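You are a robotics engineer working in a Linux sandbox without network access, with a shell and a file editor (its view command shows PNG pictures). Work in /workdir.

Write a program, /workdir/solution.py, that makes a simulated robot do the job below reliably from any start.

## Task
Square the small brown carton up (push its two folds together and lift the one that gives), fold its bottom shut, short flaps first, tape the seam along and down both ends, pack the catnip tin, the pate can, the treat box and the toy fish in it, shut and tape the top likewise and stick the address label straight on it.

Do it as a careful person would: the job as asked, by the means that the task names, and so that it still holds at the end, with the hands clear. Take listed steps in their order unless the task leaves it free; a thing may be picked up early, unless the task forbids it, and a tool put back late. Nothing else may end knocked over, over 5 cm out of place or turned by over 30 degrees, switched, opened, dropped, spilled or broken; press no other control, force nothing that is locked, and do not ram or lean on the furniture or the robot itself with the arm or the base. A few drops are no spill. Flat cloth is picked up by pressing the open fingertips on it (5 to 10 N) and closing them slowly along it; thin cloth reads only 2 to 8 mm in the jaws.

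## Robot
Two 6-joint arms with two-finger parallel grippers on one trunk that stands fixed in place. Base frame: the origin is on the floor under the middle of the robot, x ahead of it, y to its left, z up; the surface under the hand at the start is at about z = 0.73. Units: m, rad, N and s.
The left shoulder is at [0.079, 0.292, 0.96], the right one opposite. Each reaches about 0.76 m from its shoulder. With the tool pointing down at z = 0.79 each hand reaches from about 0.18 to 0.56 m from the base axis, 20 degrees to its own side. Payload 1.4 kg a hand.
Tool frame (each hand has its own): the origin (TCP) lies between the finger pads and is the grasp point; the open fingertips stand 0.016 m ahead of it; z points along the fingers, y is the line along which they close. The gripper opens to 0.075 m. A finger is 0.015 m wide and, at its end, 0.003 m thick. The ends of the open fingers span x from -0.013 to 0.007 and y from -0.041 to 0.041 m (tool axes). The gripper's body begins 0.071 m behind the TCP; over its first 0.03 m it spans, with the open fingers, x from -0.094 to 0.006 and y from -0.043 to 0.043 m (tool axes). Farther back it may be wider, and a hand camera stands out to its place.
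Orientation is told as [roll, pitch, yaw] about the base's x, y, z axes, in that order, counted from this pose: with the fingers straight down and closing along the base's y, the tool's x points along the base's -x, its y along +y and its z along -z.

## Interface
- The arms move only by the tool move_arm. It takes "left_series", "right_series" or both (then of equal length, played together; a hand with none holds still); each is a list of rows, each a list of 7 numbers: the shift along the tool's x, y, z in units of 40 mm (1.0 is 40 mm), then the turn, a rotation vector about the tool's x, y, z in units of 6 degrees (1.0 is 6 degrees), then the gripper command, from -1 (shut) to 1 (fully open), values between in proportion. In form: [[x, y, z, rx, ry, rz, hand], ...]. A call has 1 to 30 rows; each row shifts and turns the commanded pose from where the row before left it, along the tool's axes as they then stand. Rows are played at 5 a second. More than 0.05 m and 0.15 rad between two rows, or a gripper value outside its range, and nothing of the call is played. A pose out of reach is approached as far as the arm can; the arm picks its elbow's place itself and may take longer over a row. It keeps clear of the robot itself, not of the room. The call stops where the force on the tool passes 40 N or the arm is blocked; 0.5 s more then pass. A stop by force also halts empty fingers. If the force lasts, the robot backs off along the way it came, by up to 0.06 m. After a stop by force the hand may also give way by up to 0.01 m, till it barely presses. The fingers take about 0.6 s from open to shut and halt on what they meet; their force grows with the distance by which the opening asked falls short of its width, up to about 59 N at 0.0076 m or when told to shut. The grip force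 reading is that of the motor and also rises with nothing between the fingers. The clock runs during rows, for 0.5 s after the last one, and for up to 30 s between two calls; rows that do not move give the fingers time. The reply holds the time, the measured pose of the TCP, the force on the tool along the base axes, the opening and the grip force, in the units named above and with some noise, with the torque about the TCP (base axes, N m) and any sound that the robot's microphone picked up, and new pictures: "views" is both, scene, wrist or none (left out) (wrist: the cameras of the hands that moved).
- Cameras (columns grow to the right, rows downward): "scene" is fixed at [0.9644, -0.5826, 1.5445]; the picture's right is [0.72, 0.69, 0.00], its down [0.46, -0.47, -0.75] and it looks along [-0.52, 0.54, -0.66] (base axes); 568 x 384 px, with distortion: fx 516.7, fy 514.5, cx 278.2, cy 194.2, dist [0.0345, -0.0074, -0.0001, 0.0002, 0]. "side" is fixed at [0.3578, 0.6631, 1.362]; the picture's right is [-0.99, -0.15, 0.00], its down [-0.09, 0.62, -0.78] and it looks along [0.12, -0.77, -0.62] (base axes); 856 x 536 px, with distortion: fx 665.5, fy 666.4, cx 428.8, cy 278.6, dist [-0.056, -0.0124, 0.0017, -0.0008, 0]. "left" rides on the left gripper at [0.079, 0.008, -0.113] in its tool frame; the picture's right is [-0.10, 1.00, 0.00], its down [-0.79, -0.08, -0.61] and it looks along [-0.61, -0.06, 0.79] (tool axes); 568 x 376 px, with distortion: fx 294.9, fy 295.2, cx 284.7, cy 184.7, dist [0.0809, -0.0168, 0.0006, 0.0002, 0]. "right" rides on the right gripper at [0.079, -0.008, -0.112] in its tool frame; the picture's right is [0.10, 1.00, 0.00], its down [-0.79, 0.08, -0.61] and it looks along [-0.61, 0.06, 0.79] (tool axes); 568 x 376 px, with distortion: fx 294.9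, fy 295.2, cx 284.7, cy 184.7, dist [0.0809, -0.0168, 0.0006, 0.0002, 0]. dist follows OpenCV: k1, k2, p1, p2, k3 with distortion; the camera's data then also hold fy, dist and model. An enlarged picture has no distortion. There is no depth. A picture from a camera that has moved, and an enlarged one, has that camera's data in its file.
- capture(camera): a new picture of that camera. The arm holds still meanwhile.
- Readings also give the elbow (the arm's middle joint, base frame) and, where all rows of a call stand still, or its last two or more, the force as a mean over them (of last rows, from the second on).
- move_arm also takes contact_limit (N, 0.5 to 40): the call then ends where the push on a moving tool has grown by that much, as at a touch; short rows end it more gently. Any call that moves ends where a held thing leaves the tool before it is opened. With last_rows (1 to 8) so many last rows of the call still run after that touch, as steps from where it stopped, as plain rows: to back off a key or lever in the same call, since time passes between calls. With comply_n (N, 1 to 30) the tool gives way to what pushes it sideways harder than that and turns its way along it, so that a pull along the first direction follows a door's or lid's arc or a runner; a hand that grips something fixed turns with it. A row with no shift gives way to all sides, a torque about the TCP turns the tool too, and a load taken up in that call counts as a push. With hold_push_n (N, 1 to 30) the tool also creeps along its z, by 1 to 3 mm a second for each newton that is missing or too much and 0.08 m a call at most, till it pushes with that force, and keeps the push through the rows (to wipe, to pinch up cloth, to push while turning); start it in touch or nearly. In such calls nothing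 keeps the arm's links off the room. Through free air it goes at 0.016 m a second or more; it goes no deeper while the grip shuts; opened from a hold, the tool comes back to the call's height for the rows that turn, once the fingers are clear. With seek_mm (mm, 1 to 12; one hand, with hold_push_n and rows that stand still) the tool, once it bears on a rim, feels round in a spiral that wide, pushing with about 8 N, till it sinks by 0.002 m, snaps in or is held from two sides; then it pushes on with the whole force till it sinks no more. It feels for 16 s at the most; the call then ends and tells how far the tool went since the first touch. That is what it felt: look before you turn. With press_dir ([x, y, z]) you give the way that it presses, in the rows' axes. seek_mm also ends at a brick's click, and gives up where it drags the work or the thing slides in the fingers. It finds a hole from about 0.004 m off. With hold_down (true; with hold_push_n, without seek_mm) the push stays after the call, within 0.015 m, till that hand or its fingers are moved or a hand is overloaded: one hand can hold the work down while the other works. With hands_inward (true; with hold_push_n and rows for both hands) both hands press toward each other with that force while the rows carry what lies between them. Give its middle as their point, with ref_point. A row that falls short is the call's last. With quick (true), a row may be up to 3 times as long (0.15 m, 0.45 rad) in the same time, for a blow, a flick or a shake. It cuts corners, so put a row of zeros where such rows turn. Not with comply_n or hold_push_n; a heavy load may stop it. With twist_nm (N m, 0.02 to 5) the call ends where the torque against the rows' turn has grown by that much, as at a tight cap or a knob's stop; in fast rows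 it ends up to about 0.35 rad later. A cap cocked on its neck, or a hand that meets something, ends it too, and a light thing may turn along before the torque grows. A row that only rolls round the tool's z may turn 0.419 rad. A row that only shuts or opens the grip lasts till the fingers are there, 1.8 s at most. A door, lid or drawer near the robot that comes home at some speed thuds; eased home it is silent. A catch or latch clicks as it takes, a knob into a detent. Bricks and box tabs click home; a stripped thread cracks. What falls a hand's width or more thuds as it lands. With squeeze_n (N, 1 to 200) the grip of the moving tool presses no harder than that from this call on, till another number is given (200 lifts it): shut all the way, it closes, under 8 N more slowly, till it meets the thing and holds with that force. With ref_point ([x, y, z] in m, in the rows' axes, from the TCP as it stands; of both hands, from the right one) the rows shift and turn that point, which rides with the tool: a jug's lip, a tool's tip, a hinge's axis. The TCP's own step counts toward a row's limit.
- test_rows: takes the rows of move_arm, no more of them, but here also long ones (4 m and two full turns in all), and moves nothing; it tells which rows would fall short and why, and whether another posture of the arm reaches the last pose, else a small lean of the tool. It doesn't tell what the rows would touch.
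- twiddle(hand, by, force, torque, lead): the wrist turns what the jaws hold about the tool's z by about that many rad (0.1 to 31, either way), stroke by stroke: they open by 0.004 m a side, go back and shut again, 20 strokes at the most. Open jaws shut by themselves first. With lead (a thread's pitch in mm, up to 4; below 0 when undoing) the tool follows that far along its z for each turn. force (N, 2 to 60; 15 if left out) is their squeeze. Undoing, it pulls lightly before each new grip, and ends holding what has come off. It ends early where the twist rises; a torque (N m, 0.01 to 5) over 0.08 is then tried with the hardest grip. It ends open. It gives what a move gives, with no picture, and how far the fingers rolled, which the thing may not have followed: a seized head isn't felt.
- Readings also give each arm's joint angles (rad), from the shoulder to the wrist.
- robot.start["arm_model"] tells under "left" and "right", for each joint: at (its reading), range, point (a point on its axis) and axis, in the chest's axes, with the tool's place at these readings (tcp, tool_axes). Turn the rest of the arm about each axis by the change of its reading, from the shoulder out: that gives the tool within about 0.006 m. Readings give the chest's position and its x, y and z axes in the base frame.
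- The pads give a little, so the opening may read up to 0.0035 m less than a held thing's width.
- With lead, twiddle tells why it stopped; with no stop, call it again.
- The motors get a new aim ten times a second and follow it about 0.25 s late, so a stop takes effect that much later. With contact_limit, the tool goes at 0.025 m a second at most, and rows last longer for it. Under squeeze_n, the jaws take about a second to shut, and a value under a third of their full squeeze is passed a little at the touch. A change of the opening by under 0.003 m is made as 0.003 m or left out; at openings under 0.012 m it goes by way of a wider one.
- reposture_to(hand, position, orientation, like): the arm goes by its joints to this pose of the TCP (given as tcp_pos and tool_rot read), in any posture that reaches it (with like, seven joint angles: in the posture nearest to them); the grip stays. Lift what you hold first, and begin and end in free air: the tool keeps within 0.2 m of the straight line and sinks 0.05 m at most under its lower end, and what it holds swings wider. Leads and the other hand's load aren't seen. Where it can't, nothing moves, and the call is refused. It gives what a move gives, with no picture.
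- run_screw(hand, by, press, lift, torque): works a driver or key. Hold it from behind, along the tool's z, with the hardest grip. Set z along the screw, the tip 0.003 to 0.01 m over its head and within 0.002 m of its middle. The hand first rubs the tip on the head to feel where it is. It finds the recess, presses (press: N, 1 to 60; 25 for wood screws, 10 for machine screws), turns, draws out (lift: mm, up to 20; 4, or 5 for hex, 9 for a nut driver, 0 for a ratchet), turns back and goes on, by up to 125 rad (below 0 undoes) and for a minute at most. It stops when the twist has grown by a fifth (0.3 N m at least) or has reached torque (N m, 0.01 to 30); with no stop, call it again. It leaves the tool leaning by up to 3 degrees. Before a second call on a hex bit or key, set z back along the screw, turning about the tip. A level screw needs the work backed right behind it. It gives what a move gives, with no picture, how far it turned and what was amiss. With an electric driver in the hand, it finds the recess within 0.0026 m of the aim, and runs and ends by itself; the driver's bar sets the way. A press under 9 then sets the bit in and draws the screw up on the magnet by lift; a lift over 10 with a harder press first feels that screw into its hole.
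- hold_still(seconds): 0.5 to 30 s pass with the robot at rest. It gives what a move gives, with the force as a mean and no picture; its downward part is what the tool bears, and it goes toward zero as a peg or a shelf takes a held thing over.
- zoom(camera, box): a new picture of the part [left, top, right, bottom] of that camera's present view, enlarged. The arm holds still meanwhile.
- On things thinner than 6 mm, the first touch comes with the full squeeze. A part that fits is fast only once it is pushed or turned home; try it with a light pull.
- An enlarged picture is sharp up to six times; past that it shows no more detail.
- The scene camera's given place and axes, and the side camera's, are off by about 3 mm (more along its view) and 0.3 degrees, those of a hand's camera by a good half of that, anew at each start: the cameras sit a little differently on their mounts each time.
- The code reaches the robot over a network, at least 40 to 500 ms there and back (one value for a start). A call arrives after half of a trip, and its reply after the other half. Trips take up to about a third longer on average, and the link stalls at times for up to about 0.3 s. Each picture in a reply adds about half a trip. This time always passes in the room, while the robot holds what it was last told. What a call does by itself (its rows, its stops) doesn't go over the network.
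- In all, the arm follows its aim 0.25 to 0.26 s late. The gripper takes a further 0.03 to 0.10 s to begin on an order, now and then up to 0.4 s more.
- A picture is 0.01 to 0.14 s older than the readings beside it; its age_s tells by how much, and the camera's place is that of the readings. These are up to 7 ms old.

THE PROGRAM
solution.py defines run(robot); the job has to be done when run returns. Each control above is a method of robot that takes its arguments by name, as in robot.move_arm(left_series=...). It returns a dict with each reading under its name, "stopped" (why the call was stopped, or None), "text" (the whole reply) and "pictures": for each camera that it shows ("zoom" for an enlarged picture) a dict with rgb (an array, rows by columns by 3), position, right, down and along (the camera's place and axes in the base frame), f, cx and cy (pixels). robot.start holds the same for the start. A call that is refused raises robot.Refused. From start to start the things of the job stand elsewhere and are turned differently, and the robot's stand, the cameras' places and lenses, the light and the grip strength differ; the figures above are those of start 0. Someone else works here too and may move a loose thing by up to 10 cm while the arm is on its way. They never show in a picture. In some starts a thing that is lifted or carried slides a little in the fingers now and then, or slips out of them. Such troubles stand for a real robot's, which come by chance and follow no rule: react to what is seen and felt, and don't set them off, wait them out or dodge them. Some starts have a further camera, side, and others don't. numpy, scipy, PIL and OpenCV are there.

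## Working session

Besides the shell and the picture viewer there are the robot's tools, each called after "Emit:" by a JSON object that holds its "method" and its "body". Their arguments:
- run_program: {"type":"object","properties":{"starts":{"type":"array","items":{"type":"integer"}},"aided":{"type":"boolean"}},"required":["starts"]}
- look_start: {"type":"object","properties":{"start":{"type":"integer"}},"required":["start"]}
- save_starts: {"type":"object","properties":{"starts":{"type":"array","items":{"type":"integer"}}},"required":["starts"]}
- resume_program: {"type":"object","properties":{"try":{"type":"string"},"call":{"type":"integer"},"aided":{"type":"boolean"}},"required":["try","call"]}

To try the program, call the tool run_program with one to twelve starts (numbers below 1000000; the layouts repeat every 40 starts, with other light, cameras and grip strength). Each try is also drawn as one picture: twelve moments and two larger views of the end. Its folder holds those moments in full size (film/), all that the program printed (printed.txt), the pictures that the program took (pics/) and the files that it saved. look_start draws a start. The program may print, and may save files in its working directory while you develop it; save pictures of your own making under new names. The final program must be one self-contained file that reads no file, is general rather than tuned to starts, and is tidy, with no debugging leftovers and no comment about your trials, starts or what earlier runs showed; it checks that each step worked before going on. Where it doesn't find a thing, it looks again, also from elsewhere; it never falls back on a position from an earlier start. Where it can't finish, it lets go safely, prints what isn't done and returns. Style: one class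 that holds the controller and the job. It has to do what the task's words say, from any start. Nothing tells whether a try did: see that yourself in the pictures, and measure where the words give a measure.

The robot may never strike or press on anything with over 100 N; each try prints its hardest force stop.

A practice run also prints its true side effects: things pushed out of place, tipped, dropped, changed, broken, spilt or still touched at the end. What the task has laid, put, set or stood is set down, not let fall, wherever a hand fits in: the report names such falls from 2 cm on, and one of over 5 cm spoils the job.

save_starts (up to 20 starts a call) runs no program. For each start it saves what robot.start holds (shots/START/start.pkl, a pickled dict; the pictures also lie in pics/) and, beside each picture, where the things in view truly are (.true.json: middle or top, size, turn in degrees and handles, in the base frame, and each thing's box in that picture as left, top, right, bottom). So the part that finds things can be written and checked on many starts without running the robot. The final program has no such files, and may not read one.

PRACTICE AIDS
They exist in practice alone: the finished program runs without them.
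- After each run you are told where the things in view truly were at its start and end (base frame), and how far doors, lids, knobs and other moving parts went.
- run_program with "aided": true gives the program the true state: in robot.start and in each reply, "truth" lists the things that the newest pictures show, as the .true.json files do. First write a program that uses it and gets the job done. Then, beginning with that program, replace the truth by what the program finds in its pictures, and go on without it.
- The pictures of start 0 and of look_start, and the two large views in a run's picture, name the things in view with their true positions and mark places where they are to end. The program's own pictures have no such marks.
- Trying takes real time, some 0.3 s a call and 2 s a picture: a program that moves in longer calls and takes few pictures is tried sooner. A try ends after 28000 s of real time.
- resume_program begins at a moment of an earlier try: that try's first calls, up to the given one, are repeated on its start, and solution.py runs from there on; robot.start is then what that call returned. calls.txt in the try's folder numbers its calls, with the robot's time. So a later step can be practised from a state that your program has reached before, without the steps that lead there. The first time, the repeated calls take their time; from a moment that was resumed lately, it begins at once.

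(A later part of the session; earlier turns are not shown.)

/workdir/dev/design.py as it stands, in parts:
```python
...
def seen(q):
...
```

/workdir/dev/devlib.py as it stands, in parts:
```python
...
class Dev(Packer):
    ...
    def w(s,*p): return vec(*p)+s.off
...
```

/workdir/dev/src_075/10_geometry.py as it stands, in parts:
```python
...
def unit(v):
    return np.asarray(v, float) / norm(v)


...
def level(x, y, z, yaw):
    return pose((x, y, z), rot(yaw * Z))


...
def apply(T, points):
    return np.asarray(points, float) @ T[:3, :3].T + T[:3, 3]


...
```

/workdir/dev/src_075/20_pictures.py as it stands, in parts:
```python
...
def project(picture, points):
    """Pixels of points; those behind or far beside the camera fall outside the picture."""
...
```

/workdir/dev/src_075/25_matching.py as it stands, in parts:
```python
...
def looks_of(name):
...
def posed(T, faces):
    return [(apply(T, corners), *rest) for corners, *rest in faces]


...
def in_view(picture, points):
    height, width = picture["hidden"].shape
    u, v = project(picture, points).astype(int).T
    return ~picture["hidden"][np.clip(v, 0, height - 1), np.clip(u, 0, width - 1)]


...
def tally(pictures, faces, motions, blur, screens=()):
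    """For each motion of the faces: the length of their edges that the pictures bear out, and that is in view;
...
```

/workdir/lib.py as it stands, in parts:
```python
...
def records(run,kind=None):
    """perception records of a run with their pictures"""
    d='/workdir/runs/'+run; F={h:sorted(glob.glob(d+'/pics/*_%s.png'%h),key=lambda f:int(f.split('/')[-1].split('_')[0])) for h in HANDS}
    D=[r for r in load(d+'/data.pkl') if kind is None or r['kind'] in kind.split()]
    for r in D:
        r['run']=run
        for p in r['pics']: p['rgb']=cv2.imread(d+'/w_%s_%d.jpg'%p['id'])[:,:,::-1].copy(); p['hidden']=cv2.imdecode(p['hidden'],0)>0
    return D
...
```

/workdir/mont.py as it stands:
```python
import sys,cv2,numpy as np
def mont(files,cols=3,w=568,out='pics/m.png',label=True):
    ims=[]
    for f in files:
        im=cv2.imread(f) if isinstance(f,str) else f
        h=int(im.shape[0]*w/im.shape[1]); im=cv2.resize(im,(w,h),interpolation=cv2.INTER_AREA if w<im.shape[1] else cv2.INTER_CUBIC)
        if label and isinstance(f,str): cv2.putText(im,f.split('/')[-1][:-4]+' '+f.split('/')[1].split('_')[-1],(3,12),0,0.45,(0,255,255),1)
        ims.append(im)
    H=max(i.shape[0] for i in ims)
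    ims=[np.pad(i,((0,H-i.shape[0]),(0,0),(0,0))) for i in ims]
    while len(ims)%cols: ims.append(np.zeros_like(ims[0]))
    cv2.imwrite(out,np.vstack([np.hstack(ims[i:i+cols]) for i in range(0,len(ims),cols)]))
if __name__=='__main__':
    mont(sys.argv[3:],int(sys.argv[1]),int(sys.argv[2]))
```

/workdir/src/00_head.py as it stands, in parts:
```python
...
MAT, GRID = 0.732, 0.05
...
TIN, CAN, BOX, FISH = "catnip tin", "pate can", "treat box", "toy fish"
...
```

View /workdir/pics/m.png

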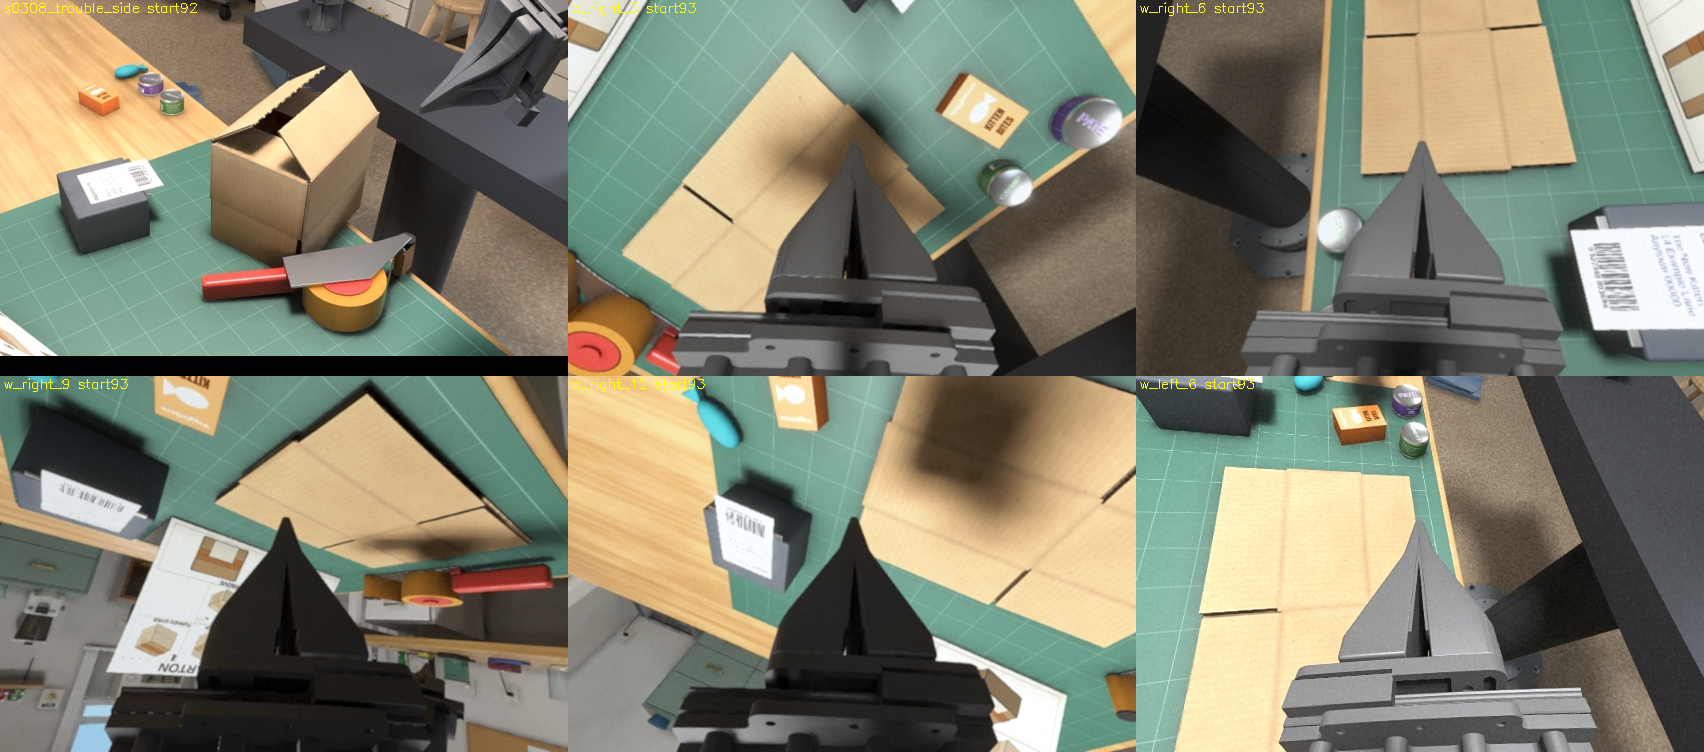

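```bash
cd /workdir && cat lib.py | cut -c1-220 | head -30; cat > w/c1.py <<'EOF'
from w.pd import *
def hsv(p,pts):
    b=cv2.GaussianBlur(p['rgb']*p['tint'],(0,0),.8); H=cv2.cvtColor(b,cv2.COLOR_RGB2HSV); ok=in_view(p,pts)
    if ok.mean()<.6: return None
    u,v=project(p,pts[ok]).astype(int).T; return np.median(H[v,u],0)
top=np.array([(x,y,.032) for x in np.linspace(-.033,.033,8) for y in (-.019,.019)])
T=level(.45,-.266,MAT,np.radians(16)); seen=set()
for r in records('075_start93','survey find'):
    for p in r['pics']:
        if p['id'] in seen: continue
        seen.add(p['id']); a=hsv(p,apply(T,top))
        if a is not None: print(p['id'],'top',a.round(2),'carton',hsv(p,top+(.51,-.03,MAT-.022)),'wood',hsv(p,top+(.5,-.5,MAT-.032)),'down %.2f'%-unit(T[:3,3]-p['pose'][:3,3])[2],(tally([p],posed(T,looks_of(BOX)),np.eye(4)[None],.0007)[:,0].reshape(2,2)@[1,0]/(tally([p],posed(T,looks_of(BOX)),np.eye(4)[None],.0007)[:,0].reshape(2,2)@[0,1])).round(2))
EOF
./r w/c1.py
```

```text
import glob,pickle,os,sys
exec(''.join(open(f).read() for f in sorted(glob.glob('/workdir/src/*.py'))))
from mont import mont
np.set_printoptions(precision=3,suppress=True,linewidth=220)
Trouble=RuntimeError
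def load(f): return pickle.load(open(f,'rb'))
def plane_view(p,origin,u,v,size,res,tick=0.01):
    """picture of the plane origin+a*u+b*v (a right, b up), with tick marks"""
    a=np.arange(size[0],size[1],res); b=np.arange(size[3],size[2],-res)
    P=vec(*origin)+a[None,:,None]*vec(*u)+b[:,None,None]*vec(*v); uv=project(p,P).astype(np.float32)
    im=cv2.remap(p['rgb'][:,:,::-1].copy(),uv[...,0],uv[...,1],cv2.INTER_CUBIC)
    if tick:
        for i in np.arange(np.ceil(size[0]/tick),size[1]/tick):
            for j in np.arange(np.ceil(size[2]/tick),size[3]/tick):
                c=(int(round((i*tick-size[0])/res)),int(round((size[3]-j*tick)/res))); cv2.circle(im,c,1 if (i%5 or j%5) else 3,(255,0,0),-1)
                if i%5==0 and j%5==0: cv2.putText(im,'%d,%d'%(round(i*tick*1000),round(j*tick*1000)),(c[0]+3,c[1]-3),0,.4,(255,255,255),1)
    return im
def loadpng(f):
    import json
    p=json.load(open(f[:-4]+'.json')); p['rgb']=cv2.imread(f)[:,:,::-1].copy(); p['pose']=stated_pose(p); return p
def records(run,kind=None):
    """perception records of a run with their pictures"""
    d='/workdir/runs/'+run; F={h:sorted(glob.glob(d+'/pics/*_%s.png'%h),key=lambda f:int(f.split('/')[-1].split('_')[0])) for h in HANDS}
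    D=[r for r in load(d+'/data.pkl') if kind is None or r['kind'] in kind.split()]
    for r in D:
        r['run']=run
        for p in r['pics']: p['rgb']=cv2.imread(d+'/w_%s_%d.jpg'%p['id'])[:,:,::-1].copy(); p['hidden']=cv2.imdecode(p['hidden'],0)>0
    return D
def drawn(p,sets,at=None,r=90,size=360):
    """crop round `at` with sets of faces drawn"""
('left', 3) top [ 29.56   0.54 217.78] carton [ 33.737   0.399 214.773] wood [ 33.037   0.445 230.016] down 0.30 [0.65 0.64]
('left', 4) top [ 35.55   0.4  232.4 ] carton [ 31.732   0.439 142.427] wood [ 35.687   0.413 250.221] down 0.31 [0.57 0.61]
('left', 6) top [ 43.21   0.36 247.12] carton [ 42.939   0.302 256.851] wood None down 0.66 [0.83 0.55]
('left', 12) top [ 51.21   0.29 255.54] carton [ 33.154   0.407 216.909] wood None down 0.52 [0.71 0.45]
('left', 13) top [ 40.23   0.35 252.4 ] carton [ 34.959   0.37  249.712] wood None down 0.77 [0.73 0.48]
('right', 1) top [ 40.96   0.33 249.28] carton [ 37.25    0.343 239.218] wood None down 0.94 [0.78 0.06]
('right', 2) top [ 42.27   0.31 234.7 ] carton [ 38.266   0.34  226.725] wood None down 0.95 [0.75 0.01]
('right', 3) top [ 39.9    0.36 247.1 ] carton None wood None down 0.93 [0.78 0.13]
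('right', 4) top [ 40.23   0.35 230.07] carton None wood None down 0.94 [0.79 0.05]
('right', 5) top [ 42.99   0.1  249.22] carton None wood None down 1.00 [0.79 0.22]
('right', 9) top [ 34.83   0.47 232.27] carton [ 34.745   0.374 220.605] wood None down 0.72 [0.74 0.06]
('right', 12) top [ 39.14   0.37 255.05] carton [ 33.021   0.43  184.926] wood None down 0.87 [0.79 0.34]
('right', 13) top [ 40.53   0.22 242.98] carton [ 34.982   0.378 234.885] wood None down 0.96 [0.75 0.02]
('right', 15) top [ 36.53   0.22 228.21] carton None wood None down 0.99 [0.78 0.  ]
```

```bash
cd /workdir && ls && ls src dev | head -150
```

```text
build.py
dev
ed.py
f_.py
geo.py
grid.py
kin.py
last.sh
lg.py
lib.py
mock.py
mockall.sh
mont.py
nt.sh
pics
r
runs
shots
show.sh
sm.sh
solution.py
src
start0
tab.py
w
dev:
a1.py
a2.py
a3.py
a4.py
a5.py
a6.py
a7.py
a8.py
a9.py
cal.pkl
cal2.pkl
design.py
devlib.py
draw.py
e1.py
e10.py
e11.py
e12.py
e13.py
e14.py
e15.py
e16.py
e17.py
e18.py
e19.py
e1b.py
e2.py
e20.py
e21.py
e22.py
e23.py
e24.py
e25.py
e26.py
e3.py
e4.py
e40.py
e41.py
e5.py
e6.py
e7.py
e8.py
e9.py
f1.py
final_072.py
g1.py
ov.py
search1.py
search2.py
search3.py
search4.py
search5.py
search6.py
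search7.py
search8.py
src_063
src_064
src_065
src_067
src_069
src_070
src_071
src_072
src_075
src_v1
steps.py
t1.py
t2.py

src:
00_head.py
10_geometry.py
15_bodies.py
20_pictures.py
25_matching.py
50_control.py
55_planning.py
60_looking.py
65_seeing.py
70_goods.py
75_carton.py
80_tape.py
85_label.py
90_job.py
```

```bash
cd /workdir && wc -l src/* && cat src/65_seeing.py
```

```text
   127 src/00_head.py
   309 src/10_geometry.py
    67 src/15_bodies.py
   102 src/20_pictures.py
   243 src/25_matching.py
   168 src/50_control.py
   123 src/55_planning.py
    71 src/60_looking.py
   183 src/65_seeing.py
   251 src/70_goods.py
   596 src/75_carton.py
   199 src/80_tape.py
   109 src/85_label.py
    77 src/90_job.py
  2625 total

    # ------------------------------------------------------------ seeing where things are

    def screens(self, *but):
        """The faces of the tall things, which may hide others."""
        faces = [face for name in (CARD, FEEDER) if name in self.things and name not in but
                 for face in posed(self.things[name], looks_of(name))]
        if CARTON in self.things and CARTON not in but:
            faces += carton_looks(self.things[CARTON], self.shear, self.flaps)
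        return faces

    def tiles(self, near, radius, height, yaws):
        """Guesses 0.1 m apart that cover the table within this radius."""
        steps = np.arange(-8, 9) * 0.1
        spots = [np.add(near[:2], step) for step in itertools.product(steps, steps) if np.hypot(*step) <= radius]
        return [level(x, y, height, yaw) for x, y in spots for yaw in yaws
                if self.front - 0.05 < x < self.front + 0.6 and -0.8 < y < self.side + 0.05]

    def search(self, name, pictures, near, radius, needed=RECOGNISED, stances=(np.eye(4),)):
        """Whether these pictures show a thing within this radius; if so, it is remembered."""
        yaws = SQUARE * np.arange({TIN: len(stances), CAN: len(stances), BOX: 2, CARD: 1}.get(name, 4))
        guesses = self.tiles(near, radius, MAT + GUN_HEIGHT * (name == GUN), yaws)
        return bool(guesses) and self.recognise(name, pictures, guesses, 0.05, SQUARE / 2, needed, stances)

    def recognise(self, name, pictures, guesses, reach, turn, needed=RECOGNISED, stances=(np.eye(4),)):
        def fit(stance):
            faces, turns = posed(stance, looks_of(name)), name not in ROUND or is_on_edge(stance)
            score, T = locate(pictures, faces, guesses, reach, turn * turns, self.screens(name), taken)
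            if len(stances) > 1: self.note("stance", round(score, 2))  #dev
            return score - 0.02 * is_on_edge(stance), T @ stance

        taken = [self.things[other][:3, 3] for other in ROUND if other != name and other in self.things]
        score, T = max(map(fit, stances), key=lambda fit: fit[0])
        self.note("see", name, round(score, 2), T[:2, 3], round(np.degrees(yaw_of(T))), "EDGE" * is_on_edge(T))  #dev
        if score > needed:
            self.remember(name, T)
            if name == FEEDER:
                self.remember(LABEL, T @ ON_FEEDER)
        return score > needed

    def survey(self):
        """Calibrate, and find the mat's edges and everything on it."""
        pictures = self.calibrate()
        xs, ys = np.arange(0.05, 0.8, 0.004), np.arange(-0.6, 0.8, 0.004)
        plane = np.stack(np.broadcast_arrays(xs[:, None], ys, MAT), -1)
        mat = sum(cv2.remap(mat_mask(p["rgb"]) & ~p["hidden"], np.float32(project(p, plane)), None, cv2.INTER_NEAREST)
                  for p in pictures) >= 2
        self.front, self.side = xs[mat.sum(1) > 60].min(), ys[mat.sum(0) > 25].max()
        self.solids["table"] = [(pose((self.front + 0.415, self.side - 0.725, MAT - 0.02)), vec(0.44, 0.735, 0.02))]
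        self.note("mat", self.front, self.side); self.record("survey", None, pictures)  #dev
        middle = vec(self.front + 0.25, self.side - 0.35, MAT)
        for name in (CARD, FEEDER, GUN, *SIZE):
            if not self.search(name, pictures, middle, 0.55):
                self.find(name, middle)
        self.gun_home = self.things[GUN]
        self.find_carton(pictures, middle, [(ON_LONG_WALL, self.shear)])

    def see(self, name, hand):
        """Look at a thing from where the hand is, and go looking for it if it is not there."""
        pictures, opening = [self.look(hand)], self.opening[hand]
        self.record("see", name, pictures)  #dev
        if not self.recognise(name, pictures, [self.things[name]], 0.012, 0.25):
            self.find(name, self.things[name][:3, 3])
            self.park(OTHER[hand])
            self.opening[hand] = opening

    def find(self, name, near):
        """Look for a thing under the place where it last was, in the carton if that is open, and all over the table."""
        if name in SIZE and self.see_on_feeder(name, near):
            return
        near = np.r_[near[:2], MAT]
        inside = [(apply(self.things[CARTON], -0.02 * Z), 0.06, CERTAIN)] if self.flaps[0].max() < -0.2 else []
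        table = [(vec(self.front + 0.2, self.side - aside, MAT), 0.12, RECOGNISED)
                 for aside in (0.65, 0.9, 1.15, 0.4, 0.15)]
        pictures, nearby = [], (near, 0.12, RECOGNISED)
        for spot, radius, needed in [nearby, *inside, nearby, *table, (near, 0.12, GLIMPSED)]:
            pictures.append(self.look_at(spot, radius, screens=self.screens(name), earlier=pictures))
            self.record("find", name, pictures)  #dev
            if self.search(name, pictures, spot, 0.15 if len(pictures) == 1 else 0.3, needed, stances_of(name)):
                return
        raise RuntimeError(f"the {name} is nowhere to be seen")

    def see_on_feeder(self, name, near):
        """Whether one of the goods has come down from this place onto the feeder. It takes two views to tell."""
        top, pictures = shifted(self.things[FEEDER], FEEDER_HEIGHT * Z), []
        if near[2] < top[2, 3] - 0.01 or norm((near - top[:3, 3])[:2]) > 0.2:
            return False
        for _ in range(2):
            pictures.append(self.look_at(top[:3, 3], 0.09, self.screens(FEEDER), pictures))
        self.record("feeder", name, pictures)  #dev
        guesses = [top @ level(*spot, SQUARE * turn) for spot in oblong(0, 0, 0, 0.03, 0.03) for turn in range(4)]
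        return self.recognise(name, pictures, guesses, 0.03, SQUARE / 2, (RECOGNISED + CERTAIN) / 2)

    def see_carton(self):
        """Bring the carton's pose and shape up to date."""
        if not self.carton_seen:
            self.pictures = self.views()
            self.record("carton", None, self.pictures)  #dev
            if not self.follow_carton(self.things[CARTON]):
                shapes = [(stance, SQUARE) for stance in STANCES] + [(ON_LONG_WALL, shear) for shear in (FLAT, 0.5, 1)]
                possible = 1 if self.flaps.min() > 1.2 else len(STANCES) if self.flaps.max() > 1.5 else len(shapes)
                self.find_carton(self.pictures, self.things[CARTON][:3, 3], shapes[:possible])
        self.carton_seen = True
        return True

    def follow_carton(self, K):
        """Whether the newest pictures show the carton near K."""
        def base(stance, half):
            return K @ level(0, 0, 0, half * np.pi) @ inverse(stance_pose(stance, self.shear, self.flaps))

        stance, half = max(itertools.product(STANCES, (0, 1)), key=lambda key: base(*key)[2, 2] - 0.01 * key[1])
        guess, flaps = level(*K[:2, 3], MAT, yaw_of(base(stance, half))), np.roll(self.flaps, 2 * half, axis=1)
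        fit = fit_carton(self.pictures, [guess], 0.1, 0.5, stance, self.shear, flaps, self.screens(CARTON))
        unmoved = self.carried and fit[0] > GLIMPSED and np.less(apart(K, fit[1]), (0.008, 0.07)).all()
        return unmoved or self.accept_carton(CERTAIN, *fit)

    def find_carton(self, pictures, near, shapes):
        """Try these stances and shears all round a place, with further pictures until the fit is good."""
        guesses = self.tiles(near, 0.3, MAT, SQUARE * np.arange(4))
        for needed in np.linspace(CERTAIN, RECOGNISED, 3):
            fit = max((fit_carton(pictures, guesses, 0.05, SQUARE / 2, *shape, self.flaps, self.screens(CARTON))
                       for shape in shapes), key=lambda fit: fit[0])
            if self.accept_carton(needed, *fit):
                return
            likeliest = fit[1][:3, 3] if fit[0] > 0.4 else near
            self.pictures = pictures = [*pictures, self.look_at(likeliest, 0.2, earlier=pictures)]
        raise RuntimeError("the carton is not recognised")

    def accept_carton(self, needed, score, K, shear, flaps):
        self.note("see carton", round(score, 2), K[:3, 3], "yaw %.0f up %.0f shear %.0f" % (np.degrees(yaw_of(K)), K[2, 2], np.degrees(shear)), np.degrees(flaps[0]).round())  #dev
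        if score > needed:
            self.shear, self.flaps = shear, flaps
            self.remember(CARTON, K)
        return score > needed

    def see_packed(self, name):
        """Whether one of the goods lies in the carton. If it should but is not seen there, it is looked for."""
        self.see_carton()
        T = self.things[name]
        if self.is_packed(name) and locate(self.pictures, looks_of(name), [T], 0.02, 0.25, self.screens())[0] < 0.35:
            self.find(name, T[:3, 3])
        return self.is_packed(name)

    def see_tape(self):
        """Whether both long flaps differ in colour near the seam and farther out, all along it."""
        self.see_carton()
        seam, along = self.things[CARTON] @ SEAM, np.linspace(-0.09, 0.09, 10)
        spots = apply(seam, [(x, y, 0) for y in (-0.012, 0.012, -0.052, 0.052) for x in along])

        def shows_tape(picture):
            middle, beside = brownness(picture, spots).reshape(2, 2, -1)
            return abs(middle - np.fmax(*beside)) > 0.08

        def is_shown():
            self.note("tape", [round(shows_tape(picture).mean(), 2) for picture in self.pictures])  #dev
            return np.any([shows_tape(picture) for picture in self.pictures], axis=0).mean() > 0.75

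        if not is_shown():
            self.pictures.append(self.look_at(seam[:3, 3], 0.12, earlier=self.pictures))
        return is_shown()

    def see_label(self):
        """Whether the label lies on the carton's top."""
        self.see_carton()
        guesses = [self.things[CARTON] @ SEAM @ pose((x, y, 0)) for x in (-0.03, 0.03) for y in (-0.03, 0.03)]
        return self.recognise(LABEL, self.pictures, guesses, 0.03, 0.5, CERTAIN)

    def label_waits(self):
        """Whether the label lies on its feeder."""
        T = self.things[FEEDER] @ ON_FEEDER
        pictures = [self.look_at(T[:3, 3], 0.08, self.screens(FEEDER))]
        self.record("label", None, pictures)  #dev
        self.park(*HANDS)
        return self.recognise(LABEL, pictures, [T], 0.006, 0.1)

    def gun_slide(self):
        """How far the hand's camera shows the gun to have slid in the jaws; endless if it is not recognised there."""
        pictures, T = [self.look(LEFT)], self.here(LEFT) @ inverse(self.carried[LEFT][1])
        self.record("grip", T, pictures)  #dev
        score, slide = max((align(pictures, looks_of(GUN), T @ pose(slide * X), 0, 0, 0.001, ())[0], slide)
                           for slide in np.linspace(-0.02, 0.02, 41))
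        self.note("see grip", round(score, 2), round(slide * 1000))  #dev
        return abs(slide) if score > 0.3 else np.inf
```

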